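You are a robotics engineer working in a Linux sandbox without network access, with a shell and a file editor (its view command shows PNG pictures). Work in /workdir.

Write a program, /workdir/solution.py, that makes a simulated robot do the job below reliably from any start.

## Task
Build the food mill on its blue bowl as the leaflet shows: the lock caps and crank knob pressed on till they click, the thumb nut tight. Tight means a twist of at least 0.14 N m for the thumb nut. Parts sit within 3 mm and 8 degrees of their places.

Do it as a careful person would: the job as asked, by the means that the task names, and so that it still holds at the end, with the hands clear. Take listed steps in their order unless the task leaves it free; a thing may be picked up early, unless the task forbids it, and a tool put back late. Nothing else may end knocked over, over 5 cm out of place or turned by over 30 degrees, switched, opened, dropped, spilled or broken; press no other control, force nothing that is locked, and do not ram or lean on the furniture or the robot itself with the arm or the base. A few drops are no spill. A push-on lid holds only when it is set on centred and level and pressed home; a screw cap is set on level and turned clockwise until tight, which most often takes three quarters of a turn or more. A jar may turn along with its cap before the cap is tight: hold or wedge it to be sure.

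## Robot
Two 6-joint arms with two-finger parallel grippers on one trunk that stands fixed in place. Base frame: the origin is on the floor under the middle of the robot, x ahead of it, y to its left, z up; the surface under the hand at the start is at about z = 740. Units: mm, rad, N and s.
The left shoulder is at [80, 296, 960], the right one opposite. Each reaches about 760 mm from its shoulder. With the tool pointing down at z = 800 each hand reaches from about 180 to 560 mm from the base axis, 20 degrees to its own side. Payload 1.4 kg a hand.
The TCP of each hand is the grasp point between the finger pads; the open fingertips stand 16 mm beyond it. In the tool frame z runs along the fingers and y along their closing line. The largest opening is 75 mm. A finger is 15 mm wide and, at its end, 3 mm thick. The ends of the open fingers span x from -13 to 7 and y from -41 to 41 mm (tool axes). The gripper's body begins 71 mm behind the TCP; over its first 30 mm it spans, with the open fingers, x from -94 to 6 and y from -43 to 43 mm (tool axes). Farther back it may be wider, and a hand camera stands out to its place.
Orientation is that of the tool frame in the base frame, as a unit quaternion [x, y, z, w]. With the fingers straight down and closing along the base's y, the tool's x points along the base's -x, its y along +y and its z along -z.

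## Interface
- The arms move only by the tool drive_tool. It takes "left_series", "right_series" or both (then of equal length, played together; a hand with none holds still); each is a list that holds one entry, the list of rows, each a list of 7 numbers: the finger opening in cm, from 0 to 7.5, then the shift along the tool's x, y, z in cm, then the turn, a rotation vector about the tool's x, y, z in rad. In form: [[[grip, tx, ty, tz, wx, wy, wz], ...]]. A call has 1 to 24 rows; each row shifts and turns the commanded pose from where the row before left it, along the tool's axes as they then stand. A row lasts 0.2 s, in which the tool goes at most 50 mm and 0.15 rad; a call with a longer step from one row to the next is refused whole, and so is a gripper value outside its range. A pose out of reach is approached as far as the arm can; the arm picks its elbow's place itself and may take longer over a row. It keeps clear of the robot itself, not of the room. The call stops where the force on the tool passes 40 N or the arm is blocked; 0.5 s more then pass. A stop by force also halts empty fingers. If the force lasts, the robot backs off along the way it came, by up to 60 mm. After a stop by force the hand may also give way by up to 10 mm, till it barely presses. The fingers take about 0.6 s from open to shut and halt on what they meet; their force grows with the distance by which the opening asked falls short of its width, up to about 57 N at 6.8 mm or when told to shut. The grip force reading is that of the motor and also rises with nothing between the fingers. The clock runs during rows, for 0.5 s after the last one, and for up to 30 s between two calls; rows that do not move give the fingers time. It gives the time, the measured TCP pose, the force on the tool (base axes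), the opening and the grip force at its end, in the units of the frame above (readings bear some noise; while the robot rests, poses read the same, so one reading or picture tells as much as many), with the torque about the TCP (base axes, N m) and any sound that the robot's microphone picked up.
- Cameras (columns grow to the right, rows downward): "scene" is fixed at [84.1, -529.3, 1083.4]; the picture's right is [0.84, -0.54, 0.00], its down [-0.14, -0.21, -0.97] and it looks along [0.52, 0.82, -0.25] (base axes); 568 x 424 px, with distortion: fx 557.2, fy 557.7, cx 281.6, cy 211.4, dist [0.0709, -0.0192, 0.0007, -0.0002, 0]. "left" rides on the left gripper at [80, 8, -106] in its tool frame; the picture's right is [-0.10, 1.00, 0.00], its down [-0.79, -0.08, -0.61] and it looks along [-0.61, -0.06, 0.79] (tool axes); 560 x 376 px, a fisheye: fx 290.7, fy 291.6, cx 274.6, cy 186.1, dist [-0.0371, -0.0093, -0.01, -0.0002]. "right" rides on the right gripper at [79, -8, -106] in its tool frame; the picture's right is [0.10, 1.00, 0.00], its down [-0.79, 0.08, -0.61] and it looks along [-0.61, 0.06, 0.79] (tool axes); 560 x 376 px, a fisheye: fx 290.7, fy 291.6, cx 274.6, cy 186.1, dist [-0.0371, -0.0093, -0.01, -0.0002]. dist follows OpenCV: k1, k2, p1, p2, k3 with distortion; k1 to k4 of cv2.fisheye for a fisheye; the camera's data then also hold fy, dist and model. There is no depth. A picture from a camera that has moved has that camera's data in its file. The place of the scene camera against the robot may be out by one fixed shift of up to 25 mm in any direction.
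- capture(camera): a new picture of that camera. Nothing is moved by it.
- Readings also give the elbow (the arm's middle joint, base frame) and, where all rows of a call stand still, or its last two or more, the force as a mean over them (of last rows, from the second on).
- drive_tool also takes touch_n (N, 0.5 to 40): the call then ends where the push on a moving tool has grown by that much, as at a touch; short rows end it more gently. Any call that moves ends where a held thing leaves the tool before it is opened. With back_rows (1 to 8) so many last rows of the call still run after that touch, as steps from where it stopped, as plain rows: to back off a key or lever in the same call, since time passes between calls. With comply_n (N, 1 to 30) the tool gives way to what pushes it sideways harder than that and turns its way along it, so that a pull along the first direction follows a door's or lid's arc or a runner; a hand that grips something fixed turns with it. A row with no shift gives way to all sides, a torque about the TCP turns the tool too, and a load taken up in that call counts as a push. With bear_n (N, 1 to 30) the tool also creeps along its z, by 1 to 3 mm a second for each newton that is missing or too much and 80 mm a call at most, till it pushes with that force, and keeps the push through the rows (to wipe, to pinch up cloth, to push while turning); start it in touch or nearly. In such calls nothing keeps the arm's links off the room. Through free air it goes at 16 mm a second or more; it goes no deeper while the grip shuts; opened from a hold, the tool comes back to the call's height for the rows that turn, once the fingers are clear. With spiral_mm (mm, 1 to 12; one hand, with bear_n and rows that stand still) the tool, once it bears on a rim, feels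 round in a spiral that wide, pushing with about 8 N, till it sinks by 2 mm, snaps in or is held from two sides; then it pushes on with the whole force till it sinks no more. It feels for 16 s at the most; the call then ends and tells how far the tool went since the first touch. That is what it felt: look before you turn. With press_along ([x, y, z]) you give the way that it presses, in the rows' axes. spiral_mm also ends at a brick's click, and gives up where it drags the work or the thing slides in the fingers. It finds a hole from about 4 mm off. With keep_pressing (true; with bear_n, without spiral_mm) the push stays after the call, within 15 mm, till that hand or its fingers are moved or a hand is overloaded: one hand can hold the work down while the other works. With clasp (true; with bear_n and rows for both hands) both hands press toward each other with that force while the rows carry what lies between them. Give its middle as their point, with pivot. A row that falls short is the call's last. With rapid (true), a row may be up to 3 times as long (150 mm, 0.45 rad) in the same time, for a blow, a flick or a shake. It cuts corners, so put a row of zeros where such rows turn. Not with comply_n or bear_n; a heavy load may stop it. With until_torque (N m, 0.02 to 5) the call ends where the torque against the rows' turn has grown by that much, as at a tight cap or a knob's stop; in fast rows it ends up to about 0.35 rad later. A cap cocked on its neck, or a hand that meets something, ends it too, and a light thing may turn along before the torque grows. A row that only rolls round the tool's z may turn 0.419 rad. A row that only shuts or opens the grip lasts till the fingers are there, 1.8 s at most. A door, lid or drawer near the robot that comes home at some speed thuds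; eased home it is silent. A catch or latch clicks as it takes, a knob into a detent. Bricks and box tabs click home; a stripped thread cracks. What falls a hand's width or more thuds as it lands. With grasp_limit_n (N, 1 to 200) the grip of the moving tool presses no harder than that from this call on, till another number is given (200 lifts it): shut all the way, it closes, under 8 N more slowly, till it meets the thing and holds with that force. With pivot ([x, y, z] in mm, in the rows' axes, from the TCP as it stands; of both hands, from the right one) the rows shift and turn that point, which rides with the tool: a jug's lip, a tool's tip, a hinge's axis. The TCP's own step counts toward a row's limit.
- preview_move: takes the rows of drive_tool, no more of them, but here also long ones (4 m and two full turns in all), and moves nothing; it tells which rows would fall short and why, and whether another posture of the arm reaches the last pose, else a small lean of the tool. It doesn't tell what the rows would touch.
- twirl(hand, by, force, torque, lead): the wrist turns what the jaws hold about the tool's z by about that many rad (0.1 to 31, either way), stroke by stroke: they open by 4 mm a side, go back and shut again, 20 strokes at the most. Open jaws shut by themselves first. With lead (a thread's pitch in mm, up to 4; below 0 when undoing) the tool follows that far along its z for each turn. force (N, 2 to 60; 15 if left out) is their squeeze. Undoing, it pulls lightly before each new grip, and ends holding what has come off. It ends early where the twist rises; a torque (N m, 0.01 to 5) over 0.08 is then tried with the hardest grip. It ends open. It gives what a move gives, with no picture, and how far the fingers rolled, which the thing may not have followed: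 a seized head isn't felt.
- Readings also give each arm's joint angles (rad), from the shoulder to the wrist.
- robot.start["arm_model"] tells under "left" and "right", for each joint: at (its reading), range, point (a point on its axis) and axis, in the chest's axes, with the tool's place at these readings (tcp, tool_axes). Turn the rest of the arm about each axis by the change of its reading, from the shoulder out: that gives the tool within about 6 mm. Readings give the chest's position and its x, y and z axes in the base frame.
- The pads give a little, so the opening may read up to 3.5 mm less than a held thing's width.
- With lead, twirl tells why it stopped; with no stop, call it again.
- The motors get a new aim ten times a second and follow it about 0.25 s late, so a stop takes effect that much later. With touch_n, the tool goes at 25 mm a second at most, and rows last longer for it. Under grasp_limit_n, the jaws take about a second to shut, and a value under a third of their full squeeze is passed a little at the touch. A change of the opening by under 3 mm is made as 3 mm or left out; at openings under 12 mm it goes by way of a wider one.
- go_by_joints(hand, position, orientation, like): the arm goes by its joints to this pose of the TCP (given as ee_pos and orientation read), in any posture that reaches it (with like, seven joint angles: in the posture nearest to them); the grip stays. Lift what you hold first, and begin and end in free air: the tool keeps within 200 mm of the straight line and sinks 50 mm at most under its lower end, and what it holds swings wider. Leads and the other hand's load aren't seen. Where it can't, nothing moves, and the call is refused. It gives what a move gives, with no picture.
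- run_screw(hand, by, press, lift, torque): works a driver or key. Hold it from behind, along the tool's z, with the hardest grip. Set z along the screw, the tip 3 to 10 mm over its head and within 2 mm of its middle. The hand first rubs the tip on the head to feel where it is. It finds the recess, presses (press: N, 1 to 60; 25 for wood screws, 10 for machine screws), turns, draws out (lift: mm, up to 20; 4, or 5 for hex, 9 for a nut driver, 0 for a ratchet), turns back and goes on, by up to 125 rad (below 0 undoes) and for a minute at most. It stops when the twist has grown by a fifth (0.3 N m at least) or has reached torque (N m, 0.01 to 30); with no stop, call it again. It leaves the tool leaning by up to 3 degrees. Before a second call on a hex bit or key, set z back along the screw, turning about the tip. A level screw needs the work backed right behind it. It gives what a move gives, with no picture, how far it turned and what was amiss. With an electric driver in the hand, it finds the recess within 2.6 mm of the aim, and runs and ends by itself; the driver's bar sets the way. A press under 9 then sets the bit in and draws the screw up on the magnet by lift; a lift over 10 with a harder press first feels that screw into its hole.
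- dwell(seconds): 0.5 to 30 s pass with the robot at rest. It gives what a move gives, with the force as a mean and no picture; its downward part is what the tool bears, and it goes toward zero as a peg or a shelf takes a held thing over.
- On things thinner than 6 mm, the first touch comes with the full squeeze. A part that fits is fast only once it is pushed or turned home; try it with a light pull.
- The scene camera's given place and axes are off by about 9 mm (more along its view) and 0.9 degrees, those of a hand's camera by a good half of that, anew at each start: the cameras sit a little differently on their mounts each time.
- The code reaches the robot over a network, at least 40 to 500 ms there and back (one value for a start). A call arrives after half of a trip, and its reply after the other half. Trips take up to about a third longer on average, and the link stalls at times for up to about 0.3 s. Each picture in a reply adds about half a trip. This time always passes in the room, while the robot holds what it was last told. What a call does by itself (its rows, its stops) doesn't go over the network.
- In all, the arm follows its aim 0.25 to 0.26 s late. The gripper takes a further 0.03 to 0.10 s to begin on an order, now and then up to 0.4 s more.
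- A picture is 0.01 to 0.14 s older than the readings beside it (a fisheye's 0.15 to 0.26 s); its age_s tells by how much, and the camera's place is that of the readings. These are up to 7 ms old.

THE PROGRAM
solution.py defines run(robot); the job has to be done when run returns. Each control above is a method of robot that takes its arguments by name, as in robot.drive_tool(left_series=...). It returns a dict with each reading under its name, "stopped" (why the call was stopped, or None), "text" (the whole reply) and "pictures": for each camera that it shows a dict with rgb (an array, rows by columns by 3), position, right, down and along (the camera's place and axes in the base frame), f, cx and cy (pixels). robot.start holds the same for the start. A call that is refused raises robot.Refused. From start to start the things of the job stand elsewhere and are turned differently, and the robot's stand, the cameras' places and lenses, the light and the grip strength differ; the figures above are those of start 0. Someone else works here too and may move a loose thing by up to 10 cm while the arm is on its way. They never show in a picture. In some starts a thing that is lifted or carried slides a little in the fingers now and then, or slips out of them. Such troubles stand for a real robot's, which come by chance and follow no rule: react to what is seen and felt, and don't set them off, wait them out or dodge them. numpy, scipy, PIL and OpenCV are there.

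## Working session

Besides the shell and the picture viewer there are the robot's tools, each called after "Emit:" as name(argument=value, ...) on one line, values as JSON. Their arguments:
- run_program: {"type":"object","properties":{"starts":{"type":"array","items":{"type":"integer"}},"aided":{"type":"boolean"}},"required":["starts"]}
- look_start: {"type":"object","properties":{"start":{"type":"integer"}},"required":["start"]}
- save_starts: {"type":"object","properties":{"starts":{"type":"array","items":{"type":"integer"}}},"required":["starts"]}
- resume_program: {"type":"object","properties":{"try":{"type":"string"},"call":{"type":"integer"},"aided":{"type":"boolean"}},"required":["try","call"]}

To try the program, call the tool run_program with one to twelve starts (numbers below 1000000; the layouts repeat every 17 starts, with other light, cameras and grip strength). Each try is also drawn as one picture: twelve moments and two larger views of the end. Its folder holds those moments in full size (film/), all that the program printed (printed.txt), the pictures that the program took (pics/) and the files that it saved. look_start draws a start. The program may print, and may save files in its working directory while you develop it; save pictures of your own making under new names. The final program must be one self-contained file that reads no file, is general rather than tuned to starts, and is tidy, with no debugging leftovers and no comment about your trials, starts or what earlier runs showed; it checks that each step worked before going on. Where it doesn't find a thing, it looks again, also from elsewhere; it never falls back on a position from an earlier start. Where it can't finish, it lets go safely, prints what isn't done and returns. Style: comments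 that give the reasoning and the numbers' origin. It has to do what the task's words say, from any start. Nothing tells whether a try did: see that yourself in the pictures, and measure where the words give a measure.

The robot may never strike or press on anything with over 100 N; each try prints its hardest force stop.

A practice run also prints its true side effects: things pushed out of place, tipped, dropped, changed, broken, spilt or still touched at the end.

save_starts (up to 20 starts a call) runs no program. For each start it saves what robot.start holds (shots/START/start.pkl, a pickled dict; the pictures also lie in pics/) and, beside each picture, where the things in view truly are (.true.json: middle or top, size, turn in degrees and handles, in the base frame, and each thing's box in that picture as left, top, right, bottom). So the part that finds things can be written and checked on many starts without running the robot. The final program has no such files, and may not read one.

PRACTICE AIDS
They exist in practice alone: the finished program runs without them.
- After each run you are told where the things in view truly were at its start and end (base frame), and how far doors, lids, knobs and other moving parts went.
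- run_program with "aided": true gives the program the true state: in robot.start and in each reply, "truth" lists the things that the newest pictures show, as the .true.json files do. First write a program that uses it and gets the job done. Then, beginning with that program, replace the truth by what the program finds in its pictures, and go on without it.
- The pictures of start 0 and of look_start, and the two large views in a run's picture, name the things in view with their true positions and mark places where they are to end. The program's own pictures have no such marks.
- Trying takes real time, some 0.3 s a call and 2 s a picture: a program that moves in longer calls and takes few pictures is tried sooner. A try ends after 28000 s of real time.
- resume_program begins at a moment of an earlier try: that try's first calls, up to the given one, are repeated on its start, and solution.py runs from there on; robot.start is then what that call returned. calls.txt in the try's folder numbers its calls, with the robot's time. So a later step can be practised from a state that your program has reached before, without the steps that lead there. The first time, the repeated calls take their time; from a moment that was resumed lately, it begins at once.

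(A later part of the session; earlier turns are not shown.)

```bash
cd /workdir; cat src/i_find.py
```

```text
# ----------------------------------------------------------------------------------------------
# Finding things. Colour, mapped onto the table, suggests where a part may be; its edges decide.
# ----------------------------------------------------------------------------------------------

# Each part's colour against the table's, so that neither light nor camera matters: bounds on the
# logarithms of brightness, of red over green, and of yellow over blue.
GREY = ((-0.8, 2), (-0.2, 0.02), (-0.35, -0.055))
GOLD = ((-1.5, 2), (-0.05, 0.34), (0.3, 1.5))
ANY = (-9, 9)
TINTS = {'bowl': (ANY, (-0.8, -0.2), (-1.2, -0.35)), 'bridge': (ANY, (0.42, 1.4), (0, 0.8)),
         'hopper': GREY, 'disc': GREY, 'crank': GREY, 'rotor': GREY, 'nut': GOLD, 'collar': GOLD,
         'knob': ((-2, -0.15), (0.07, 0.38), (0.04, 0.4)), 'cap': ((-3, -0.8), (-0.3, 0.08), (-0.35, 0.1)),
         'spring': ((-1.3, -0.25), (-0.3, 0.04), (-0.35, -0.035)),
         'table': ((-0.65, 0.4), (-0.055, 0.055), (-0.06, 0.1)), 'shade': ((-3, -0.15), ANY, ANY)}
SOFTNESS = np.array([0.06, 0.012, 0.015], np.float32)
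TWINS = ('cap', 'spring')           # nearly the same in outline
# The wall's place isn't known at first, so the overview keeps the left arm inside its shoulder.
OVERVIEW = [(340, 280), (560, 280), (560, 110), (340, 110), (340, -170), (580, -150), (560, 30), (340, 30)]
MAP_STEP = 2.5
MAP_X, MAP_Y = np.arange(190, 800, MAP_STEP), np.arange(-380, 640, MAP_STEP)


def map_points(z, every=1):
    x, y = np.meshgrid(MAP_X[::every], MAP_Y[::every], indexing='ij')
    return np.stack([x, y, np.full(x.shape, TABLE + z)], -1).astype(np.float32)


def draw(mask, shape, to_pixels):
    for solid in shape.solids:
        cv2.fillConvexPoly(mask, cv2.convexHull(np.round(to_pixels(solid.hull_points())).astype(np.int32)), 1)
    return mask


def grown(mask, by):
    return cv2.dilate(mask, cv2.getStructuringElement(cv2.MORPH_ELLIPSE, (2 * by + 1, 2 * by + 1)))


def tint_of(light):
    red, green, blue = np.moveaxis(np.log(light + 0.003) / 2, -1, 0)
    return np.stack([(red + green + blue) / 3, red - green, (red + green) / 2 - blue], -1)


def likeness_to(names, tints):
    """How well each pixel has one of the named colours, from 0 to 1."""
    bounds = [np.array(TINTS[name], np.float32).T for name in names.split()]
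    within = np.max([(np.minimum(tints - low, high - tints) / SOFTNESS).min(2) for low, high in bounds], 0)
    return 0.5 + 0.5 * np.tanh(within / 2)


def surely_there(part, fit):
    """Whether a close look confirms a part. Moved along its length, the bridge would still fit by
    its long sides; the disc's holes and the spring's coils blur their edges."""
    least = {'bridge': 0.75, 'disc': 0.5, 'spring': 0.5}.get(part.name, 0.6)
    return fit.good and (part.parent is not None or fit.match > least)


def open_turns(name, rest):
    """The turns, in degrees, between which the footprint's colour can't decide."""
    if slanted(rest) and name in ('nut', 'collar', 'cap', 'spring'):
        return range(0, 360 if name == 'nut' else 180, 30)
    return (0, 180) if name == 'crank' else (0,)


class Clutter:
    """Whatever else stands on the table, as a grid of distances."""

    def __init__(self, occupied, step):
        self.step, self.gaps = step, ndimage.distance_transform_edt(~occupied) * step - step / 2
        self.corner = np.array([MAP_X[0], MAP_Y[0], TABLE + step / 2])
        self.middle, self.radius = self.corner, FREE

    def clearance(self, X, enough):
        return min(enough, ndimage.map_coordinates(self.gaps, ((X - self.corner) / self.step).T, order=1, cval=enough).min())


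class Finder:
    def __init__(self, cell):
        self.cell, self.belief = cell, cell.belief
        self.table_tints = {}

    # ---- maps of the table

    def open_pixels(self, view):
        """1 where a pixel shows neither a gripper nor a part that is accounted for."""
        mask = np.zeros(view.rgb.shape[:2], np.uint8)
        for shape, pose in self.cell.screens(view):
            if apply(pose, shape.points)[:, 2].min() > 0:
                draw(mask, shape, lambda X: view.pixel(apply(pose, X)))
        return 1 - grown(mask, 4).astype(np.float32)

    def maps(self, views, names, grids, in_shade=False):
        """For each grid of points: how much they look like each of the names, as a mean over the
        views in which near ones count more; and how well the points were seen (0 to 1)."""
        totals = [0] * len(grids)
        for view in views:
            tints = self.tints(view, in_shade)
            layers = np.dstack([likeness_to(name, tints) for name in names] + [np.ones_like(tints[..., 0])])
            layers *= self.open_pixels(view)[..., None]
            for i, X in enumerate(grids):
                x = apply(inv(view.hand.camera.pose_at(view.states)), X)
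                uv = view.pixel(x)
                totals[i] += view.sample(layers, uv) * (view.inside(uv) * np.minimum(300 / norm(x), 1) ** 4)[..., None]
        return [(t[..., :-1] / np.maximum(t[..., -1:], 1e-6), np.minimum(t[..., -1] / 0.15, 1)) for t in totals]

    def table_tint(self, views):
        """The usual colour in a stretch that is table wherever the robot stands."""
        X = map_points(0, 4)
        X = X[(np.abs(X[..., 0] - 480) < 140) & (np.abs(X[..., 1] - 100) < 280)]
        samples = []
        for view in views:
            uv = view.pixel(apply(inv(view.hand.camera.pose_at(view.states)), X))
            u, v = uv[view.inside(uv)].astype(int).T
            samples.append(tint_of(view.light[v, u])[self.open_pixels(view)[v, u] > 0])
        return np.median(np.vstack(samples), 0)

    def tints(self, view, in_shade):
        """The picture's colours against those of the bare table around each pixel. Shade tinges
        the table so that a grey part may pass for it; 'in_shade' goes by what prevails there."""
        if in_shade not in view.tints:
            tints, usual = tint_of(view.light) - self.table_tints[view.hand], 0
            if in_shade:
                scale = np.array([50, 300, 300])
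                usual = (cv2.medianBlur(np.clip(128 + tints * scale, 0, 255).astype(np.uint8), 51) - 128.0) / scale
                usual *= usual[..., :1] < -0.2
            bare = self.open_pixels(view) * np.exp(-0.5 * (((tints - usual) / (0.7, 0.03, 0.035)) ** 2).sum(2))
            layers = np.dstack([tints * bare[..., None], bare]).astype(np.float32)
            local = cv2.GaussianBlur(layers, (0, 0), 14) + 0.03 * layers.mean((0, 1)) + (0, 0, 0, 1e-6)
            view.tints[in_shade] = (tints - local[..., :3] / local[..., 3:]).astype(np.float32)
        return view.tints[in_shade]

    def measure_table(self, views):
        """Finds the table's near edge, where its colour ends, and its left edge: a dark gap
        right in front of the wall."""
        (likeness, seen), = self.maps(views, ('table', 'shade'), [map_points(0)])
        middle = np.abs(MAP_Y - 100) < 200
        bare = (likeness[..., 0] * seen)[:, middle].sum(1) / (seen[:, middle].sum(1) + 1)
        self.cell.front = MAP_X[(bare < 0.5) & (MAP_X < 400)].max(initial=MAP_X[0]) + MAP_STEP
        rows = (MAP_X > self.cell.front + 10) & (MAP_X < 620)
        shade = (likeness[..., 1] * seen)[rows].sum(0) / (seen[rows].sum(0) + 10)
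        line = np.convolve(shade, [1 / 4] * 4 + [-1 / 4] * 4, 'same') * (MAP_Y > NEAREST_WALL) * (MAP_Y < 625)
        if line.max() > 0.25:
            self.cell.wall = MAP_Y[line.argmax()]

    def map_clutter(self, views):
        """Marks as taken the space that no view sees through to the table, up to 60 mm high."""
        grids = [map_points(z, 2) for z in np.arange(2.5, 60, 5)]
        maps = self.maps(views, ['table'], grids)
        taken = np.stack([(likeness[..., 0] < 0.12) & (seen > 0.9) for likeness, seen in maps], -1)
        taken = np.logical_and.accumulate(taken, -1) & self.cell.on_table(grids[0], 10)[..., None]
        taken = ndimage.binary_opening(taken, np.ones((3, 3, 1)))
        for part in self.cell.parts:
            if part.known:      # its shadow is no obstacle
                taken[norm(grids[0] - part.middle * (1, 1, 0) - TABLE * UP) < min(part.shape.spread + 14, 75)] = False
        self.cell.clutter = [(Clutter(np.pad(taken, ((0, 0), (0, 0), (0, 6))), 2 * MAP_STEP), np.eye(4))]

    # ---- parts

    def suggestions(self, name, rest, views, around, reach, in_shade):
        """Poses at which the part's footprint has its colour, with bare table around it."""
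        shape = SHAPES[name]
        points = apply(rest, shape.points)
        widest = points[norm(points[:, :2]) > 0.9 * norm(points[:, :2]).max(), 2].max()
        X = map_points(widest)
        # Where its top glints, a cap has the spring's colour.
        tint = 'cap spring' if name in TWINS and not slanted(rest) else name
        (likeness, seen), = self.maps(views, (tint, 'table'), [X], in_shade)
        layers = np.dstack([likeness * seen[..., None], seen]).astype(np.float32)
        half = int(norm(points[:, :2]).max() / MAP_STEP) + 6
        oblong = slanted(rest) or name in ('bridge', 'crank')
        yaws = np.arange(0, math.pi, min(20 * DEG, 8 / shape.radius)) if oblong else [0.0]
        scores, ranks = [], []
        for yaw in yaws:
            T = frame(rot_z(yaw)) @ rest
            inside = draw(np.zeros((2 * half + 1,) * 2, np.uint8), shape, lambda P: apply(T, P)[:, 1::-1] / MAP_STEP + half)
            ring = grown(inside, 5) - grown(inside, 2)
            a, b = (cv2.filter2D(layers, -1, (k / k.sum()).astype(np.float32)) for k in (inside, ring))
            scores.append(a[..., 0] / np.maximum(a[..., 2], 0.6) * (b[..., 1] + 0.05) / (b[..., 2] + 0.1))
            # The edge of something larger, such as the leaflet, has the colour around it too.
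            ranks.append(scores[-1] * (scores[-1] > 0.2) * (1 - b[..., 0] / (b[..., 2] + 0.1)) ** 2)
        rank = np.max(ranks, 0) * (norm(X[..., :2] - around) < reach) * self.cell.on_table(X, -8)
        found, least = [], max(0.08, 0.4 * rank.max())
        while len(found) < 5 and rank.max() > least:
            i = np.unravel_index(rank.argmax(), rank.shape)
            k = np.argmax([r[i] for r in ranks])
            found.append((scores[k][i], frame(rot_z(yaws[k]), (*X[i][:2], TABLE)) @ rest))
            rank[norm(X - X[i]) < shape.spread + 12] = 0
        return found

    def lay(self, part, pose, mm, degrees):
        """Takes the part to rest on the table about there."""
        self.belief.put(part, None, pose, np.full(6, 1e-3))
        self.belief.loosen(part, spreads((mm, mm, 0.15), (0.1, 0.1, degrees)), shift(*apply(pose, part.shape.middle)))

    def plain_views(self, part, views):
        """The views that show most of the part, best first."""
        fits = [(self.cell.overlay(view, part), view) for view in views]
        return [view for fit, view in sorted(fits, key=lambda f: -f[0].seen ** 2 / f[0].scale)
                if fit.seen > 0.55 and fit.scale < 1.7]

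    def likely_turns(self, part, views, along, period, step):
        """The turns about the z of 'along' with which the part's edges lie best on the views', best first."""
        turns = np.arange(0, period, step)
        scores = np.zeros(len(turns))
        for view in views:
            axis, screens = self.belief.between(view.hand.camera, along, view.states)[0], self.cell.screens(view, [part])
            for i, turn in enumerate(turns):
                fit = Fit(view, part.shape, axis @ frame(rot_z(turn)) @ inv(along.pose) @ part.pose, screens)
                if len(fit.X) > 10:
                    uv, normals, _ = fit.project()
                    scores[i] += view.edge_score(uv, normals)
        peaks = np.flatnonzero((scores >= np.roll(scores, 1)) & (scores >= np.roll(scores, -1)))
        return turns[peaks[np.argsort(-scores[peaks])]]

    def find_turn(self, part, views, along, period=2 * math.pi):
        """Finds how far a part has turned about the mill's axis, together with 'along'; gives
        whether the views show that. A turn that hides much of it would fit by its middle alone."""
        # Under the crank and caps the bridge fits by 0.6 or more, and at a wrong turn by 0.45 at most.
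        before, best = self.belief.snapshot(), (0.53 if part.name == 'bridge' else 0.62, None)
        plain = 0.4 if part.name in ('bridge', 'knob') or any(p.parent is part for p in self.cell.parts) else 0.7
        for turn in self.likely_turns(part, views, along, period, 4 * DEG)[:5]:
            self.belief.spin(along, wrap(turn, period))
            self.belief.loosen(along, spreads(0, (0, 0, 8)))
            fits = [self.cell.measure(view, [part])[part] for view in views]
            matches = [fit.match for fit in fits if fit.seen > plain]
            if matches and np.mean(matches) > best[0]:
                best = np.mean(matches), self.belief.snapshot()
            self.belief.restore(before)
        self.belief.restore(best[1] or before)
        return best[1] is not None

    def judge(self, part, pose, views):
        """Takes the part to be at the pose, and gives how well its edges then agree with the views."""
        before = self.belief.snapshot()
        self.lay(part, pose, 3 + 0.06 * part.shape.radius, 8)
        best = self.plain_views(part, views)[:3]
        if part.name in ('hopper', 'rotor') and best:
            # Their colour shows only the middle; the ears and blades then tell the turn.
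            for view in best:
                self.cell.measure(view, [part])
            pose = part.pose @ frame(rot_z(self.likely_turns(part, best, part, math.pi, 6 * DEG)[0]))
            self.belief.restore(before)
            self.lay(part, pose, 3, 8)
        matches = [self.cell.measure(view, [part])[part].match for view in best]
        if part.name in TWINS and not slanted(pose) and self.is_its_twin(part, views):
            return 0.0
        return (sum(matches) + 0.25) / (len(matches) + 0.5)

    def is_its_twin(self, part, views):
        """Goes by the brightness of the side: a cap's is under -1.4, the spring's over -1.2. Seen
        steeply, the side blurs into the top, so such views count less."""
        sides, weights = [], []
        for view in self.plain_views(part, views):
            T = self.belief.between(view.hand.camera, part, view.states)[0]
            eye = unit(inv(T)[:3, 3])
            bearings = math.atan2(eye[1], eye[0]) + np.linspace(-0.9, 0.9, 7)
            X = np.array([[(7.6 * math.cos(a), 7.6 * math.sin(a), z) for a in bearings] for z in range(4, 13)])
            sides.append(np.median(view.sample(self.tints(view, False), view.pixel(apply(T, X)))[..., 0]))
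            weights.append((1 - eye[2] ** 2) ** 2)
        return max(weights, default=0) > 0.04 and (np.average(sides, weights=weights) < -1.25) != (part.name == 'cap')

    def guesses(self, part, views, around, reach, anyhow, in_shade):
        """Poses that the colours suggest for the part, resting as usual or anyhow, with their scores."""
        return [(colour, turning(apply(pose, part.shape.middle), turn * DEG) @ pose)
                for rest in rests(part.name)[:None if anyhow else 1]
                for colour, pose in self.suggestions(part.name, rest, views, around, reach, in_shade)
                for turn in open_turns(part.name, rest)]

    def choose(self, part, views, guesses, least_match, least_sum):
        """Takes the guess that is best by its score and its edges together; gives whether one would do."""
        before, best = self.belief.snapshot(), (least_sum, None)
        for score, pose in guesses:
            match = self.judge(part, pose, views)
            if match > least_match and match + score > best[0]:
                best = match + score, self.belief.snapshot()
            self.belief.restore(before)
        self.belief.restore(best[1] or before)
        return part.known

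    def find(self, part, views, around=(0, 0), reach=FREE, anyhow=False, shades=(False, True)):
        """Looks for the part in the views; gives whether it was found. Edges and colour must agree."""
        part.known = False
        return any(self.choose(part, views, self.guesses(part, views, around, reach, anyhow, in_shade), 0.66, 1.0)
                   for in_shade in shades)

    def find_all(self, views):
        """Looks for each missing part, the plainest first: they calibrate the views for the rest."""
        for shades in ((False,), (False, True)):
            for name in ('bowl', 'bridge', 'disc', 'hopper', 'rotor', 'nut', 'collar', 'knob', 'crank', 'cap', 'spring'):
                if name == 'hopper':
                    self.measure_table(views)
                for part in self.cell.parts:
                    if part.name == name and not part.known:
                        self.find(part, views, shades=shades)

    # ---- going to look

    def sweep(self, points, distance=310):
        """Pictures of the table about the points, each taken by the nearer arm."""
        cell, views = self.cell, []
        for x, y in points:
            hand = cell.hand_for((x, y), 70)
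            try:
                # Two openings in turn show where the camera sits on the gripper.
                cell.go_see(hand, np.array([x, y, TABLE]), distance, (10 if x > 450 else -5) * DEG,
                            grip=40 if hand.grip > 60 else 75)
            except Setback:
                continue
            views.append(hand.photograph())
            cell.measure_fingers(views[-1])
        return views

    def outskirts(self):
        y = max(self.cell.wall - 100, 300)
        return [(350, y), (500, y), (640, 330), (660, 100), (680, -120), (420, -260)]

    def survey(self):
        """Finds the table's edges, the parts, and what else stands about."""
        views = self.sweep(OVERVIEW)
        for hand in self.cell.hands:
            self.table_tints[hand] = self.table_tint([view for view in views if view.hand is hand])
        self.find_all(views)
        for points in (self.outskirts()[:2], self.outskirts()[2:]):
            if not all(part.known for part in self.cell.parts):
                views += self.sweep(points)
                self.find_all(views)
        self.cell.calibrate(views)
        self.map_clutter(views)
        # Nothing is carried about while a part may stand unseen in the way.
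        for part in self.cell.parts:
            if not part.known:
                self.search(part)

    def inspect(self, part, views):
        """Adds close pictures from two sides to the views; they tell how a small part rests. The
        gripper's shadow spoils the colours there, so the edges alone decide."""
        hand, point, first = self.cell.hand_for(part.middle), part.middle, part.pose
        for aside in (35, -35):
            self.cell.go_see(hand, point, 190, 12 * DEG, aside * DEG)
            views.append(self.cell.look(hand))
        part.known = False
        poses = [first] + [pose for _, pose in self.guesses(part, views[-2:], point[:2], 30, True, True)]
        if part.name not in ('bridge', 'crank'):
            poses += [turning(point, turn * DEG) @ shift(*point[:2], TABLE) @ rest
                      for rest in rests(part.name) for turn in open_turns(part.name, rest)]
        return self.choose(part, views[-2:], [(0, pose) for pose in poses], 0.58, 0)

    def search(self, part):
        """Looks for a part that isn't where it was: nearby first, then all over the table."""
        x, y = part.middle[:2]
        rounds = [([(x, y), (x + 60, y + 50), (x - 50, y - 50)], 270, 200)] * part.known
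        views = []
        for points, distance, reach in rounds + [(OVERVIEW, 310, FREE), (self.outskirts(), 310, FREE)]:
            views += self.sweep(points, distance)
            if views and self.find(part, views, (x, y), reach, True) and (part.name not in RESTS or self.inspect(part, views)):
                part.astray = False
                return
        raise Setback(f'the {part.name} is nowhere to be seen')

    def confirm(self, hand, part):
        """Looks at a loose part and its neighbours from close by; gives whether it is still there."""
        cell = self.cell
        cell.go_see(hand, part.middle, 230, 15 * DEG)
        near = [p for p in cell.parts if p.known and p.parent is None and p is not part and norm(p.middle - part.middle) < 170]
        self.belief.loosen(part, spreads((1.5, 1.5, 0), (0, 0, 2)), shift(*part.middle))
        view = cell.look(hand, sorted(near, key=lambda p: -p.shape.radius) + [part])
        for thing in near:
            fit = view.fits[thing]
            if fit.seen > 0.7 and fit.match < 0.35 and not any(p.parent is thing for p in cell.parts):
                before = self.belief.snapshot()
                if not self.find(thing, [view], thing.middle[:2], 130):
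                    self.belief.restore(before)
        there = surely_there(part, view.fits[part])
        if there and part.name in ('hopper', 'rotor') and part.parent is None:
            self.find_turn(part, [view], part, math.pi)
        return there

    def orient(self, part):
        """Tells which end of a cap or the knob has the bore: from the front it shows as a dark spot."""
        cell = self.cell
        nearer = cell.hand_for(part.middle)
        for hand, share in itertools.product((nearer, cell.other(nearer)), (0.7, 1.0, 0.4)):
            aside = wrap(math.atan2(part.pose[1, 2], part.pose[0, 2]) - hand.heading_to(part.middle), math.pi)
            cell.park(cell.other(hand))
            cell.go_see(hand, part.middle, 210, 25 * DEG, share * aside * slanted(part.pose))
            view = cell.look(hand, [part])
            T = view.fits[part].pose
            eye, height = inv(T)[:3, 3], part.shape.height
            end = height * (eye[2] > height / 2)
            if view.fits[part].good and view.fits[part].seen > 0.6 and abs(unit(eye - end * UP)[2]) > 0.42:
                core, face = (view.sample(view.light, view.pixel(apply(T, np.vstack(
                    [sample_circle(0, 0, end, r, 1)[0] for r in radii])))[None]).mean() for radii in ((1, 2.2), (6.3, 7.3)))
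                # A bore gives up to 0.12 of the face's light, a closed end 0.35 or more.
                if (core < 0.2 * face) != (end == 0):
                    self.lay(part, part.pose @ frame(rot_x(math.pi), height * UP), 1.5, 3)
                    cell.measure(view, [part])
                return
        raise Setback(f'the ends of the {part.name} can\'t be told apart')
```

```bash
cd /workdir; cat src/h_cell.py src/g_hand.py
```

```text
# ----------------------------------------------------------------------------------------------
# The work cell: both hands, the parts, and what must be kept clear of.
# ----------------------------------------------------------------------------------------------

PARTS = ['bowl', 'hopper', 'disc', 'rotor', 'spring', 'collar', 'bridge', 'cap', 'cap', 'crank', 'nut', 'knob']
NEAREST_WALL = 365.0                # until it is seen: the left shoulder itself needs this much room
STAND = (160.0, 850.0)              # the front and top of the robot's own stand, by preview_move
BERTH = 32.0                        # room wanted under way: at full speed the soft arm strays by 25 mm


class Cell:
    def __init__(self, robot):
        self.robot, self.belief = robot, Belief()
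        self.left, self.right = self.hands = Hand(self, 'left'), Hand(self, 'right')
        self.parts = [Thing(self.belief, name, SHAPES[name]) for name in PARTS]
        self.clutter = []           # (shape, pose) of other things on the table
        self.front, self.wall = 200.0, NEAREST_WALL       # the table's near and left edges
        self.clicked = False        # whether the part being put on has been heard to click

    def call(self, control, **arguments):
        try:
            reply = getattr(self.robot, control)(**arguments)
        except self.robot.Refused as refusal:
            raise Setback(f'the robot refused a call: {refusal}') from refusal
        for hand in self.hands:
            hand.take_in(reply)
        self.clicked |= any(sound in str(reply.get('heard')) for sound in ('snap', 'click'))
        return reply

    def other(self, hand):
        return self.right if hand is self.left else self.left

    def part(self, name):
        return next(p for p in self.parts if p.name == name)

    def on_table(self, X, margin):
        wall = self.wall if self.wall > NEAREST_WALL else FREE
        return (X[..., 0] > self.front + margin) & (X[..., 1] < wall - margin)

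    # ---- measuring

    def screens(self, view, but=()):
        """All shapes that may hide something, in the camera's frame."""
        into = inv(view.hand.camera.pose_at(view.states))
        found = [(p.shape, into @ p.pose_at(view.states)) for p in self.parts if p.known and p not in but]
        for hand, state in view.states.items():
            T = into @ hand.pose_at(view.states)
            found += gripper_shapes(T, state.opening) + [(BODY, T)] * (hand is not view.hand)
        return found

    def take_fit(self, view, node, fit):
        self.belief.update(view.hand.camera, node, *fit.evidence(), view.states)

    def overlay(self, view, part):
        """The part's edges where the view should show them."""
        pose = inv(view.hand.camera.pose_at(view.states)) @ part.pose_at(view.states)
        return Fit(view, part.shape, pose, self.screens(view, [part]))

    def fit(self, view, node, shape, screens, doubt=0.0):
        pose, G = self.belief.between(view.hand.camera, node, view.states)
        fit = Fit(view, shape, pose, screens)
        return fit.refine(G @ self.belief.P @ G.T + fit.floor() + doubt ** 2 * np.diag([1, 1, 1, 0, 0, 0]))

    def measure_fingers(self, view):
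        fit = self.fit(view, view.hand, FingerOutline(view.states[view.hand].opening), [])
        if fit.match > 0.6:
            self.take_fit(view, view.hand, fit)
        return fit

    def measure(self, view, things, least=0.45, doubt=0.0):
        """Fits the things in turn and takes in the good fits; gives all the fits. With 'doubt',
        one that fits badly is sought that many mm farther off."""
        for hand, state in view.states.items():
            hand.carry_slack(state.q)
        fits = {}
        for thing in things:
            screens = self.screens(view, [thing])
            fit = self.fit(view, thing, thing.shape, screens)
            if doubt and fit.match < 0.6 and fit.seen > 0.3 and thing is not view.hand.load:
                wider = self.fit(view, thing, thing.shape, screens, doubt)
                if wider.match > max(0.6, fit.match + 0.12):
                    fit = wider
                    self.admit_surprise(view.hand, thing, doubt)
            fit.good = fit.match > least and fit.seen > 0.12 and len(fit.X) > 15
            if fit.good:
                self.take_fit(view, thing, fit)
            fits[thing] = fit
        return fits

    def admit_surprise(self, hand, thing, mm):
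        """The thing is farther off than the estimate allows: it has moved, or the arm is misjudged."""
        self.belief.P[hand.slots[18:21], hand.slots[18:21]] += (mm / 2) ** 2
        while isinstance(thing.parent, Thing):
            thing = thing.parent
        if thing.parent is None:
            self.belief.loosen(thing, spreads((mm, mm, 0), 0), shift(*thing.middle))

    def calibrate(self, views):
        """Fits the parts on the table in all the views once more, and starts the estimate over."""
        def prior():
            deviation, P = np.zeros(len(self.belief.P)), np.zeros_like(self.belief.P)
            for hand in self.hands:
                slots = np.concatenate([hand.slots, hand.camera.slots])
                deviation[slots] = np.concatenate([hand.errors, twist_of(inv(hand.given_mount) @ hand.camera.local)])
                P[np.ix_(slots, slots)] = block_diag(hand.prior, np.diag(hand.MOUNT ** 2))
            for part in self.parts:
                A = adjoint(inv(part.pose) @ shift(*part.middle)) * spreads((30, 30, 0.15), (0.1, 0.1, 8))
                P[np.ix_(part.slots, part.slots)] = A @ A.T
            return deviation, P

        pictures = []
        for view in views:
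            fits = {p: self.fit(view, p, p.shape, self.screens(view, [p]), 2.0) for p in self.parts if p.known}
            fits = {p: fit for p, fit in fits.items() if fit.match > 0.65 and fit.seen > 0.5 and fit.scale < 1.8}
            fingers = self.fit(view, view.hand, FingerOutline(view.states[view.hand].opening), [])
            if fingers.match > 0.6:
                fits[view.hand] = fingers
            pictures.append((view.hand, view.states, [(node, *fit.evidence()) for node, fit in fits.items()]))
        for hand in self.hands:
            hand.nudge(-hand.errors * (np.arange(26) >= 18))
        self.belief.start_over(prior, pictures)

    def look(self, hand, things=()):
        """Takes a picture and measures the things. The large parts nearby that stand still go
        first: they tell where the camera is."""
        view = hand.photograph()
        eye = hand.camera.pose
        marks = [p for p in self.parts if p.known and p not in things and p.shape.radius > 30
                 and (p.parent is None or isinstance(p.parent, Thing) and p.name in ('hopper', 'bridge'))
                 and norm(p.middle - eye[:3, 3]) < 400 and angle_between(p.middle - eye[:3, 3], eye[:3, 2]) < 55 * DEG]
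        view.fits = self.measure(view, marks, 0.55, 4.0)
        view.fits.update(self.measure(view, things, 0.45, 4.0))
        return view

    # ---- keeping clear

    def obstacles(self, but, hand=None):
        """Shapes in the way, with the inverse of their poses; for a hand, the other one too,
        where it is and where it is bound for."""
        found = [(p.shape, p.pose) for p in self.parts if p.known and p is not but]
        return [(shape, inv(pose)) for shape, pose in found + self.clutter] + (self.other_hand(hand) if hand else [])

    def other_hand(self, hand):
        other = self.other(hand)
        return [(shape, inv(pose)) for T in [other.pose] + other.bound_for
                for shape, pose in gripper_shapes(T, other.state.opening) + [(BODY, T)]]

    def clearance(self, T, wrist, opening, obstacles, load=None, enough=25.0, passing=True):
        """Least distance from the room of a gripper at T, with its wrist's balls and the points
        'load' in its frame. Unless it is only passing, it may come close to the table and the stand."""
        cloud = gripper_cloud(opening) if load is None else np.vstack([gripper_cloud(opening), load])
        least = enough
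        for points, radius in [(cloud, 0.0)] + HAND_BALLS + wrist:
            X = apply(T, points)
            least = min(least, self.wall - X[:, 1].max() - radius)
            if passing or radius:
                least = min(least, X[:, 2].min() - TABLE - radius)
            if passing:
                least = min(least, norm(np.maximum(X[:, ::2] - STAND, 0)).min() - radius)
            centre = X.mean(0)
            size = norm(X - centre).max() + radius
            for shape, into in obstacles:
                if norm(apply(into, centre) - shape.middle) < size + shape.radius + least:
                    least = min(least, shape.clearance(apply(into, X), least + radius) - radius)
        return least

    def load_points(self, hand):
        return None if hand.load is None else apply(hand.load.local, hand.load.shape.cloud)

    def way(self, hand, T, grip=None):
        """Rows to T: directly by the joints if that is clear, else over the lowest clear height.
        They are shorter, so slower, where there is little room. Gives the least share of the
        wanted room that they leave, and the rows."""
        goal = hand.reach(T, margin=0.5)
        if goal is None:
            raise Setback(f'a pose is out of the {hand.side} arm\'s reach')
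        obstacles, load = self.obstacles(hand.load, hand), self.load_points(hand)
        opening = max(hand.state.opening, grip or 0)

        def room(q):
            P = hand.pose_for(q)
            return P[:3, 3], self.clearance(P, hand.chain.wrist(q), opening, obstacles, load, 60.0)

        ends, best = [room(hand.state.q), room(goal)], (-FREE, None)
        for height in (0, *range(790, 1001, 30)):
            stations = self.stations(hand, hand.state.q, goal, height)
            share, gap, path = 1.0, ends[0][1], []
            for a, b in zip(stations, stations[1:]):
                rows, t = len(hand.divide(a, b)), 0.0
                while t < 1 and share > best[0]:
                    t = min(1.0, t + max(gap / 60, 0.3) / rows)
                    path.append(a + (b - a) * t)
                    at, gap = room(path[-1])
                    # Near the ends, the ends' own room must do.
                    wanted = min([BERTH] + [end - 2 + 0.2 * norm(at - place) for place, end in ends])
                    share = min(share, 1 + (gap - wanted) / (max(wanted, 0) + 6))
            if share > best[0] and hand.allowed(path):
                best = share, path
                if share >= 1:
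                    break
        return best

    def travel(self, hand, T, grip=None, wait=2):
        self.take(hand, *self.way(hand, T, grip), grip, wait)

    def take(self, hand, share, path, grip, wait=2):
        if share < 0.3:
            raise Setback(f'no clear way for the {hand.side} arm')
        if grip is not None and hand.load is None:
            hand.grip = grip
        hand.follow(path, wait)

    def stations(self, hand, q0, q1, height):
        """Postures for a way that keeps over that height: up, across and down. A long move by
        the joints sags in between, so it is propped up on the way."""
        ends = [self.above(hand, q, height) for q in (q0, q1)]
        n = 1 + int(norm(ends[1] - ends[0]) / 0.6)
        between = [self.above(hand, ends[0] + (ends[1] - ends[0]) * i / n, height) for i in range(1, n)]
        found = [q0]
        for q in [ends[0], *between, ends[1], q1]:
            found += [q] * (q is not found[-1])
        return found

    def above(self, hand, q, height):
        """The posture lifted to that height and off the wall; drawn in and leaned forward as far
        as reach asks."""
        T = hand.pose_for(q)
        if T[2, 3] < height - 5:
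            T = raised(T, height - T[2, 3])
            T[1, 3] -= BERTH - self.clearance(T, hand.chain.wrist(q), 75, [], self.load_points(hand), BERTH, False)
            inward = unit((hand.chain.foot - T[:3, 3]) * (1, 1, 0))
            for back, lean in ((0, 0), (25, 0), (0, 10), (50, 10), (0, 25), (80, 25), (120, 40)):
                lifted = hand.reach(frame(rot(cross(UP, inward) * lean * DEG) @ T[:3, :3], T[:3, 3] + inward * back), q)
                if lifted is not None:
                    return lifted
        return q

    def park(self, hand):
        """High up and out of the other arm's way; the left one is kept from the wall."""
        point = (330, 290, 930) if hand is self.left else (310, -410, 930)
        T = frame(aimed(hand.heading_to(point), 10 * DEG), point)
        if norm(hand.miss(T)) > 30:
            self.travel(hand, T, wait=0)

    def hand_for(self, point, divide=-20):
        """The hand on the point's side of a y, with the other one out of its way."""
        hand = self.left if point[1] > divide else self.right
        self.park(self.other(hand))
        return hand

    def viewpoints(self, hand, point, distance, pitch, heading, grip):
        """Poses that bring the point into the free part of the picture, 22 degrees off the
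        tool's z; first those with the tool nearest to the pitch and heading, and nothing tall in the way."""
        obstacles, load = self.obstacles(hand.load, hand), self.load_points(hand)
        poses, costs = [], []
        for lean, aside, farther in itertools.product((0, 8, -8, 16, 24, 32, 40, 50), (0, 15, -15, 30, -30, 45, -45), (0, 40, 80)):
            R = aimed(heading + aside * DEG, pitch + lean * DEG)
            poses.append(frame(R, point - (distance + farther) * R @ rot_y(-22 * DEG) @ UP - R @ hand.camera.local[:3, 3]))
            costs.append(abs(lean) + 0.8 * abs(aside) + 0.4 * farther)
        eyes = np.array([apply(T, hand.camera.local[:3, 3]) for T in poses])
        for part in self.parts:
            if part.known and part.shape.height > 35 and TABLE < point[2] < TABLE + 20:
                costs = costs + 60 * part.shape.hides(apply(inv(part.pose), eyes), apply(inv(part.pose), point))
        for T in (poses[i] for i in np.argsort(costs, kind='stable')):
            q = hand.reach(T)
            if q is not None and self.clearance(T, hand.chain.wrist(q), grip, obstacles, load) > 24:
                # The arm overshoots, so it must be clear of itself a little farther in too.
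                if hand.clear_of_robot([T], 20):
                    yield T

    def go_see(self, hand, point, distance, pitch, aside=0.0, grip=75):
        best = -FREE, None
        for T in itertools.islice(self.viewpoints(hand, point, distance, pitch, hand.heading_to(point) + aside, grip), 6):
            best = max(best, self.way(hand, T, grip), key=lambda way: way[0])
            if best[0] > 0.6:
                break
        self.take(hand, *best, grip)
# ----------------------------------------------------------------------------------------------
# Moving. Poses given to a hand are true poses; it works out the readings that belong to them.
# ----------------------------------------------------------------------------------------------

class Setback(Exception):
    """A step didn't go as planned; the text says what was seen or felt."""


class Reading:
    def __init__(self, read, q, opening):
        self.read, self.q, self.opening = read, q, opening


def camera_pose(picture):
    u, _, vt = np.linalg.svd(np.array([picture['right'], picture['down'], picture['along']]).T)
    return frame(u @ vt, picture['position'])


def aimed(heading, pitch):
    """The tool pointing down, then leaned forward by pitch and turned to the heading. The
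    fingers close across the heading, and the camera is behind them."""
    return rot_z(heading) @ rot_y(-pitch) @ np.diag([-1.0, 1.0, -1.0])


class Hand(Tool):
    ROW_MM, ROW_RAD = 36.0, 0.12    # safely under a row's limits of 50 mm and 0.15 rad
    # At rest in free air, friction keeps each joint within about this much of its aim.
    LAG = np.array([0.3, 0.7, 0.8, 1.0, 0.9, 1.0]) * DEG

    # N m per rad of each joint, measured by pushing on the table.
    STIFFNESS = np.array([220, 450, 300, 25, 20, 15])
    MOUNT = spreads((3.2, 3.2, 6.0), 0.4)       # the camera is off by "a good half" of 9 mm and 0.9 degrees
    SAG = 0.3                       # mm per N that the readings sink while the tool itself bears
    GIRTH = 44.0                    # the links stand out this far from their axes
    STRETCHED = 0.65                # with the elbow straighter than this, the arm shakes
    # The robot drops a command that leads the tool by about 120 mm or 26 degrees.
    LEAD = np.array([100.0, 21 * DEG])

    def __init__(self, cell, side):
        start = cell.robot.start
        super().__init__(cell.belief, Chain(start['arm_model'][side], np.array(start['chest position'])))
        self.cell, self.side = cell, side
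        self.load, self.hold, self.held_width = None, None, 0.0
        self.halted, self.bound_for = None, []
        self.take_in(start)
        self.aim, self.grip = self.state.q, self.state.opening
        self.given_mount = inv(self.state.read) @ camera_pose(start['pictures'][side])
        self.camera = Thing(cell.belief, 'camera', None, self.MOUNT, self, self.given_mount)

    def take_in(self, reply):
        key = self.side + '_'
        if key + 'ee_pos' in reply:
            self.set_reading(frame(quaternion_matrix(reply[key + 'orientation']), reply[key + 'ee_pos']),
                             np.array(reply[key + 'joint angles'])[JOINTS], reply[key + 'opening'])
            self.force = np.array(reply.get(key + 'mean force', reply[key + 'wrist_force']))
            self.torque = np.array(reply[key + 'torque'])

    def set_reading(self, read, near, opening):
        q = self.chain.solve(read, near)
        self.state = Reading(read, near if q is None else q, opening)
        self.carry_slack(self.state.q)

    def heading_to(self, point):
        return math.atan2(point[1] - self.chain.foot[1], point[0] - self.chain.foot[0])

    def reach(self, T, near=None, margin=1.0):
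        """Joint readings for the pose, if they keep the joints off their limits, the elbow bent
        and the arm off the wall. Plans ask for the whole margin, so that corrections have some left."""
        q = self.joints_for(T, near)
        if self.chain.room(q) < 3 * DEG * margin or q[2] < self.STRETCHED + 0.2 * margin:
            return None
        return q if self.chain.forward(q)[1][2:, 1].max() < self.cell.wall - self.GIRTH - 8 * margin else None

    def divide(self, q0, q1):
        """Postures from q0 (left out) to q1 that lie at most a row apart."""
        n = 1
        while True:
            path = [q0 + (q1 - q0) * (i / n) for i in range(n + 1)]
            poses = [self.chain.pose(q) for q in path]
            steps = np.array([twist_of(inv(a) @ b) for a, b in zip(poses, poses[1:])])
            longest = max(norm(steps[:, :3]).max() / self.ROW_MM, norm(steps[:, 3:]).max() / self.ROW_RAD)
            if longest <= 1:
                return path[1:]
            n = max(n + 1, math.ceil(n * longest))

    def series(self, path):
        grip = float(np.clip(self.grip, 0, 75)) / 10
        poses = [self.chain.pose(q) for q in [self.aim, *path]]
        return {self.side + '_series': [[[grip] + (twist_of(inv(a) @ b) * (0.1, 0.1, 0.1, 1, 1, 1)).round(6).tolist()
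                                         for a, b in zip(poses, poses[1:])]]}

    def allowed(self, path):
        """Whether the robot finds the path clear of its own stand and other arm."""
        some = path[::-math.ceil(len(path) / 24)][::-1]
        return 'every row' in self.cell.call('preview_move', **self.series(some))['text']

    def clear_of_robot(self, poses, mm):
        """Whether the robot allows the poses, and the last one even so many mm nearer to the arm's foot."""
        inward = mm * unit((self.chain.foot - poses[-1][:3, 3]) * (1, 1, 0))
        path = [self.joints_for(T) for T in (*poses, shift(*inward) @ poses[-1])]
        return self.allowed([q for q in path if q is not None])

    def drive(self, path, wait=0, **options):
        """Moves the aim through the postures, then stands for 'wait' rows, in which the
        joints creep closer to it. A stop leaves the aim where the arm is."""
        path = list(path)
        path = [q for a, b in zip([self.aim] + path, path) for q in self.divide(a, b)]
        path += [path[-1] if path else self.aim] * wait
        for chunk in np.array_split(np.array(path), math.ceil(len(path) / 24)):
            reply = self.cell.call('drive_tool', **self.series(chunk), **options)
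            self.aim = chunk[-1]
            self.halted = reply['stopped'] or ', '.join(s for s in ('out of reach', 'leant on') if s in reply['text'])
            if self.halted:
                self.aim = self.state.q
                break

    def follow(self, path, wait=2):
        """A move through free air, which nothing should stop."""
        self.drive(path, wait)
        if self.halted:
            raise Setback(f'the {self.side} arm was stopped: {self.halted}')
        if wait > 1:
            self.aim = self.state.q + np.clip(self.aim - self.state.q, -self.LAG, self.LAG)

    def straight(self, T, step=FREE):
        """Postures along the straight line to T, the last one at T."""
        q = self.state.q
        T0 = self.pose_for(q)
        turn, way = turn_of(T0[:3, :3].T @ T[:3, :3]), T[:3, 3] - T0[:3, 3]
        n = max(1, math.ceil(max(norm(way) / step, norm(turn) / (0.8 * self.ROW_RAD))))
        path = []
        for i in range(1, n + 1):
            q = self.reach(frame(T0[:3, :3] @ rot(turn * i / n), T0[:3, 3] + way * i / n), q, 0.1)
            if q is None:
                raise Setback(f'a pose is out of the {self.side} arm\'s reach')
            path.append(q)
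        return path

    def arc(self, pose_at, a0, a1, step=6 * DEG):
        """Postures for the poses that a function gives from one angle (left out) to another."""
        q, path = self.state.q, []
        for a in np.linspace(a0, a1, 1 + max(1, math.ceil(abs(a1 - a0) / step)))[1:]:
            q = self.reach(pose_at(a), q, 0.1)
            if q is None:
                raise Setback(f'a turn is out of the {self.side} arm\'s reach')
            path.append(q)
        return path

    def keeping_lag(self, path):
        """The aims for a short path: joints that go on keep their lead, so nothing jumps."""
        return [q + self.aim - self.state.q for q in path]

    def line(self, T, step=20.0, wait=2):
        self.follow(self.keeping_lag(self.straight(T, step)), wait)

    def miss(self, T, point=(0, 0, 0)):
        """How far a point of the tool's frame is from where the pose T would have it."""
        return apply(T, point) - apply(self.pose, point)

    def settle(self, T, point=(0, 0, 0), within=0.7, tries=5):
        """Corrects for friction until the point is there. A joint that breaks loose overshoots,
        so only part of the error is asked for each time. It doesn't push on into what it bears on."""
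        for _ in range(tries):
            if self.force[2] > 8:
                T = raised(T, max(0, 1 - self.miss(T, point)[2]))
            miss = self.miss(T, point)
            askew = norm(turn_of(T[:3, :3] @ self.pose[:3, :3].T))
            if norm(miss[:2]) < within and abs(miss[2]) < 1.5 * within and askew < 1.0 * DEG:
                return True
            # The wrist's joints stick the most, so they are left alone while they are near enough.
            step = self.straight(T if askew > 1.0 * DEG else shift(*miss) @ self.pose)[-1] - self.state.q
            if abs(step[0]) > 0.03 * DEG:
                step[0] += np.sign(step[0]) * max(0, self.PLAY[0] + np.sign(step[0]) * self.errors[24])
            self.follow([self.aim + 0.7 * step])
        return False

    def pushing(self, q, force, point=(0, 0, 10)):
        """The aim with which the soft joints, held at q, exert a force at a point of the tool."""
        T, points, axes = self.chain.forward(q)
        lead = (np.cross((apply(T, point) - points) / 1000, force) * axes).sum(1) / self.STIFFNESS
        sizes = norm(twist_of(inv(T) @ self.chain.pose(q + lead)).reshape(2, 3))
        return q + lead / max(1.0, *sizes / self.LEAD)

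    def set_grip(self, opening, **options):
        """Works the fingers, and lets them come to rest."""
        self.grip = opening
        self.drive([], 1, **options)
        self.drive([], 1)

    def emptied(self):
        return self.state.opening < 0.5 * self.held_width

    def photograph(self):
        """A picture is older than its readings, so it counts only if the arm has stood still."""
        for _ in range(3):
            before = self.state.read
            picture = self.cell.call('capture', camera=self.side)['pictures'][self.side]
            # The camera's place is given with more digits than the tool's.
            self.set_reading(camera_pose(picture) @ inv(self.given_mount), self.state.q, self.state.opening)
            if norm(self.state.read[:3, 3] - before[:3, 3]) < 0.4:
                break
        return View(picture, self, {hand: hand.state for hand in self.cell.hands})
```

```bash
cd /workdir; cat src/l_screw.py; cat mk.sh show.sh lg.py dev/res.py dev/full.py ck.py; ls runs | tail -30
```

```text
# ----------------------------------------------------------------------------------------------
# The thumb nut.
# ----------------------------------------------------------------------------------------------

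NUT_HOME, THREAD = 89.0, 1.0        # the nut's foot over the rotor's when screwed down; the pitch
# N m beyond the friction of a free stroke. The task asks for 0.14; the readings scatter by 0.03.
TIGHT = 0.19
# The rotor turns along unless it is pushed onto the sieve: each N holds about 6.5 N mm there,
# and the robot stops at 40 N.
FIRM = 34


class Screwing:
    """Screws the thumb nut down and tightens it. The mill stands too far off for the tool to
    point straight down, so the leaning tool swings about the shaft, stroke by stroke."""

    def __init__(self, builder, nut):
        self.builder, self.cell, self.belief, self.hand, self.nut = builder, builder.cell, builder.belief, builder.hand, nut
        self.rotor = self.cell.part('rotor')
        if self.hand.load is None:
            builder.porter.grasp(self.hand, nut, builder.porter.approach(nut, [nut.pose], 45)[0])
        self.belief.attach(nut, self.rotor)
        self.hand.load = None
        self.belief.assume(self.rotor, nut, frame(rot_z(yaw_of(nut.local)), nut.local[2, 3] * UP),
                           spreads((0.3, 0.3, FREE), (0.2, 0.2, FREE)))
        self.cell.park(self.cell.right)
        self.heading = self.hand.heading_to(nut.middle)
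        self.angle = wrap(yaw_of(self.hand.pose) + math.pi - self.heading)
        self.hold = inv(frame(rot_z(self.heading + self.angle), nut.pose[:3, 3])) @ self.hand.pose

    def pose(self, angle):
        return frame(rot_z(self.heading + angle), self.nut.pose[:3, 3]) @ self.hold

    def widest(self, side):
        """How far the tool can swing to that side."""
        hand = self.hand
        for limit in np.arange(70, -31, -10) * side * DEG:
            try:
                path = hand.arc(self.pose, self.angle, limit + side * 4 * DEG)
            except Setback:
                continue
            if hand.reach(self.pose(limit + side * 4 * DEG), path[-1], 0.7) is not None and hand.allowed(path):
                return limit
        raise Setback('there is no room to turn the nut')

    def stand_up(self):
        """Leans the open hand as little as a wide swing allows: the soft wrist then gives least
        under a push."""
        self.swing(0.0)
        for pitch in range(14, 47, 4):
            self.hold = pinch(pitch * DEG, *PINCH['nut'][1:])
            poses = self.pose(-55 * DEG), self.pose(55 * DEG), raised(self.pose(0.0), 45)
            if all(self.hand.reach(T, margin=0.7) is not None for T in poses):
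                break
        self.hand.line(self.pose(0.0))

    def stroke(self, to, push, step=FREE, enough=FREE):
        """Turns the held nut while pushing down, until the last three twists are enough.
        Gives the twists read after each step."""
        hand, asked, twists = self.hand, 1.5 * push, []
        start = hand.pose
        q = hand.straight(self.pose(self.angle))[-1]
        for _ in range(4):
            hand.drive([hand.pushing(q, -asked * UP)], 2)
            if push < 10 or hand.force[2] > push - 2 or hand.halted:
                break
            asked += 1.2 * (push - hand.force[2])
        for a in np.linspace(self.angle, to, 2 + int(abs(to - self.angle) / step))[1:]:
            if not hand.halted:
                hand.drive([hand.pushing(q, -asked * UP) for q in hand.arc(self.pose, self.angle, a, min(step / 2, 6 * DEG))])
            if hand.halted or push > 10 and hand.force[2] < push / 3:
                hand.aim = hand.state.q
                raise Setback(f'turning the nut was stopped: {hand.halted or "the push was lost"}')
            self.angle = a
            twists.append(hand.torque[2] + cross((hand.pose[:3, 3] - self.nut.pose[:3, 3]) / 1000, hand.force)[2])
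            if len(twists) > 2 and np.mean(twists[-3:]) > enough:
                break
        hand.drive(hand.straight(self.pose(self.angle)), 2)
        sunk = THREAD * wrap(yaw_of(start) - yaw_of(hand.pose)) / (2 * math.pi)
        self.nut.local = raised(self.nut.local, -min(sunk, self.proud()))
        hand.set_grip(PINCH['nut'][0] + 10)
        return twists

    def proud(self):
        return self.nut.local[2, 3] - NUT_HOME

    def swing(self, angle):
        self.hand.follow(self.hand.arc(self.pose, self.angle, angle))
        self.angle = angle

    def regrip(self, angle, look=True):
        hand = self.hand
        self.swing(angle)
        if look:
            self.measure()
        hand.settle(self.pose(angle), PADS[:3, 3], 1.0, 3)
        hand.set_grip(0, grasp_limit_n=HARDEST)
        if abs(hand.state.opening - PINCH['nut'][0] + 1) > 3:
            raise Setback(f'the fingers closed to {hand.state.opening} mm on the nut')

    def measure(self):
        self.builder.disturb(1.2)
        self.belief.loosen(self.nut, spreads((0.3, 0.3, 0.5), 0))
        return self.cell.look(self.hand, [self.nut]).fits[self.nut].good

    def run_down(self, low, high):
        """Light strokes, till the nut is within a turn of home. Gives the twist read meanwhile."""
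        twists = []
        for count in range(45):
            self.regrip(high, count % 2 == 0)
            twists += self.stroke(low, 6, 25 * DEG if count < 4 else FREE)
            if count > 0 and self.proud() < 0.8:
                return float(np.median(twists))
        raise Setback('the nut does not go down the thread')

    def tighten(self, low, high, friction):
        """Turns on under a firm push until the twist has risen to TIGHT."""
        for _ in range(10):
            self.regrip(high)
            if np.mean(self.stroke(low, FIRM, 6 * DEG, friction + TIGHT)[-3:]) > friction + TIGHT:
                return
        raise Setback('the nut does not get tight')

    def leave(self):
        self.swing(0.0)
        self.measure()
        self.hand.line(raised(self.hand.pose, 45))

    def run(self):
        # A first stroke starts the thread before the nut is let go.
        self.stroke(self.widest(-1), 6)
        self.stand_up()
        swing = self.widest(-1), self.widest(1)
        self.tighten(*swing, self.run_down(*swing))
        self.leave()
        if self.proud() > 2:
            raise Setback(f'the nut is tight {self.proud():.1f} mm short of the crank')

    def turn_on(self, by):
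        """Turns the tight nut, and the shaft with it, clockwise."""
        self.hand.set_grip(PINCH['nut'][0] + 10)
        self.stand_up()
        low, high = self.widest(-1), self.widest(1)
        strokes = math.ceil(by / (high - low))
        for _ in range(strokes):
            self.regrip(by / strokes / 2 + (low + high) / 2)
            self.stroke(self.angle - by / strokes, 6)
        self.leave()


def run(robot):
    Builder(robot).build()
#!/bin/bash
# development build: library + debug helpers + an experiment
cat /workdir/src/*.py /workdir/dev/debug.py /workdir/dev/debug2.py /workdir/dev/$1.py > /workdir/solution.py && python -c "import ast;ast.parse(open('/workdir/solution.py').read())"
#!/bin/bash
# condensed trace
grep -vE "  look|hover miss|seen at|CHECKPOINT" /workdir/runs/$1/trace.txt | sed -E 's/hopper est.*true/hop/; s/true z//' | cut -c1-${2:-170}
import pickle,sys,re
L=pickle.load(open(f'/workdir/runs/{sys.argv[1]}/log.pkl','rb'))['log']
a=int(sys.argv[2]); b=int(sys.argv[3]) if len(sys.argv)>3 else None
for i,(n,k,r) in list(enumerate(L))[a:b]:
    if n=='capture': print(i,n,k['camera']); continue
    side='right' if 'right_series' in k or k.get('hand')=='right' else 'left'
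    rows=k.get(side+'_series',[[]])[0]
    extra=[l for l in r['text'].split('\n') if not re.match(r'(left_|right_|chest|clock|left joints|right joints|stops so far)',l)]
    print(i,n,side,len(rows),{x:y for x,y in k.items() if 'series' not in x},r.get('clock'),r.get(side+'_ee_pos'),'F',r.get(side+'_mean force',r.get(side+'_wrist_force')),'o',r.get(side+'_opening'),r.get(side+'_grip_force'),extra or '')
def run(robot):
    import glob
    global ATTEMPTS
    ATTEMPTS=3
    for ck in [f for p in open('/workdir/resume.txt').read().split() for f in glob.glob('/workdir/runs/'+p+'*.pkl')]:
        N=pickle.load(open(ck,'rb'))['nodes']; H=[n for n in N if 'state' in n]
        if max(norm(n['state'][0][:3,3]-robot.start[s+'_ee_pos']) for n,s in zip(H,('left','right')))<1: break
    else: return print('no checkpoint')
    b=start(robot,ck); i=int(os.path.basename(ck).split('_')[1]); n=int(open('/workdir/count.txt').read())
    try:
        for p in b.cell.parts[i:i+n]:
            b.cell.clicked=False
            if not b.persist(b.mount,p): print('FAILED',p.name); break
            b.done.append(p)
        b.persist(b.clear_hands)
    except Exception as e:
        import traceback; traceback.print_exc()
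    finally: mark(b,'end'); finish()
def run(robot):
    global ATTEMPTS
    ATTEMPTS=4
    b=start(robot)
    try: b.build()
    except Exception as e:
        import traceback; traceback.print_exc(file=LOG); print('FAILED',repr(e))
    finally: mark(b,'end'); finish()
from lib import *
exec(compile(open('/workdir/dev/debug2.py').read(),'debug2','exec'),globals())
class Dummy:
    class Refused(Exception): pass
    def __init__(s,start): s.start=start
    def preview_move(s,**k): return dict(text='every row')
def load(run,name):
    f=sorted(glob.glob(f'/workdir/runs/{run}/ck_{name}*pkl'))[-1]; d=pickle.load(open(f,'rb')); b=Builder(Dummy(d['start'])); restore(b,d); return b
def goals(b,part): c=b.cell.part(SEATS[part.name][0]); return [c.pose@s for s in b.seats(part)]
_logs={}
def views_of(b,run,a,z):
    """the last picture of each stand between two log entries"""
    if run not in _logs: _logs.clear(); _logs[run]=pickle.load(open(f'/workdir/runs/{run}/log.pkl','rb'))['log']
    L=_logs[run]; c=b.cell; V=[]; keep=b.belief.snapshot()
    for i in range(max(0,a-30),z):
        n,k,r=L[i]
        if n!='capture':
            for h in c.hands: h.take_in(r)
        elif i>=a and (i+1==z or L[i+1][0]!='capture'):
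            c.robot.capture=lambda **kw:r; v=getattr(c,k['camera']).photograph(); v.truth=r.get('truth'); V.append(v)
    b.belief.restore(keep)
    return V
def crop(v,point,mm=25,size=140,fit=None,gamma=.6):
    x=apply(inv(v.hand.camera.pose_at(v.states)),point); u,w=v.pixel(x); s=int(mm/norm(x)*v.focal[0])
    im=cv2.getRectSubPix(v.rgb[:,:,::-1].copy(),(2*s,2*s),(float(u),float(w)))
    im=cv2.resize(np.uint8(255*(im/255)**gamma),(size,size),interpolation=cv2.INTER_CUBIC)
    if fit is not None and len(fit.X):
        for p in v.pixel(apply(fit.pose,fit.X)): cv2.circle(im,tuple(np.int32((((p-(u,w))+s)*size/2/s-.5)*8)),5,(0,255,0),-1,cv2.LINE_AA,3)
    return im
043_start97
043_start98
043_start99
044_start106
044_start107
044_start108
044_start109
044_start110
044_start111
044_start112
044_start113
044_start114
044_start115
044_start116
044_start117
045_start111
046_start111
047_start106
048_start118
048_start119
048_start120
048_start121
048_start122
048_start123
048_start124
048_start125
048_start126
048_start127
048_start128
048_start129
```

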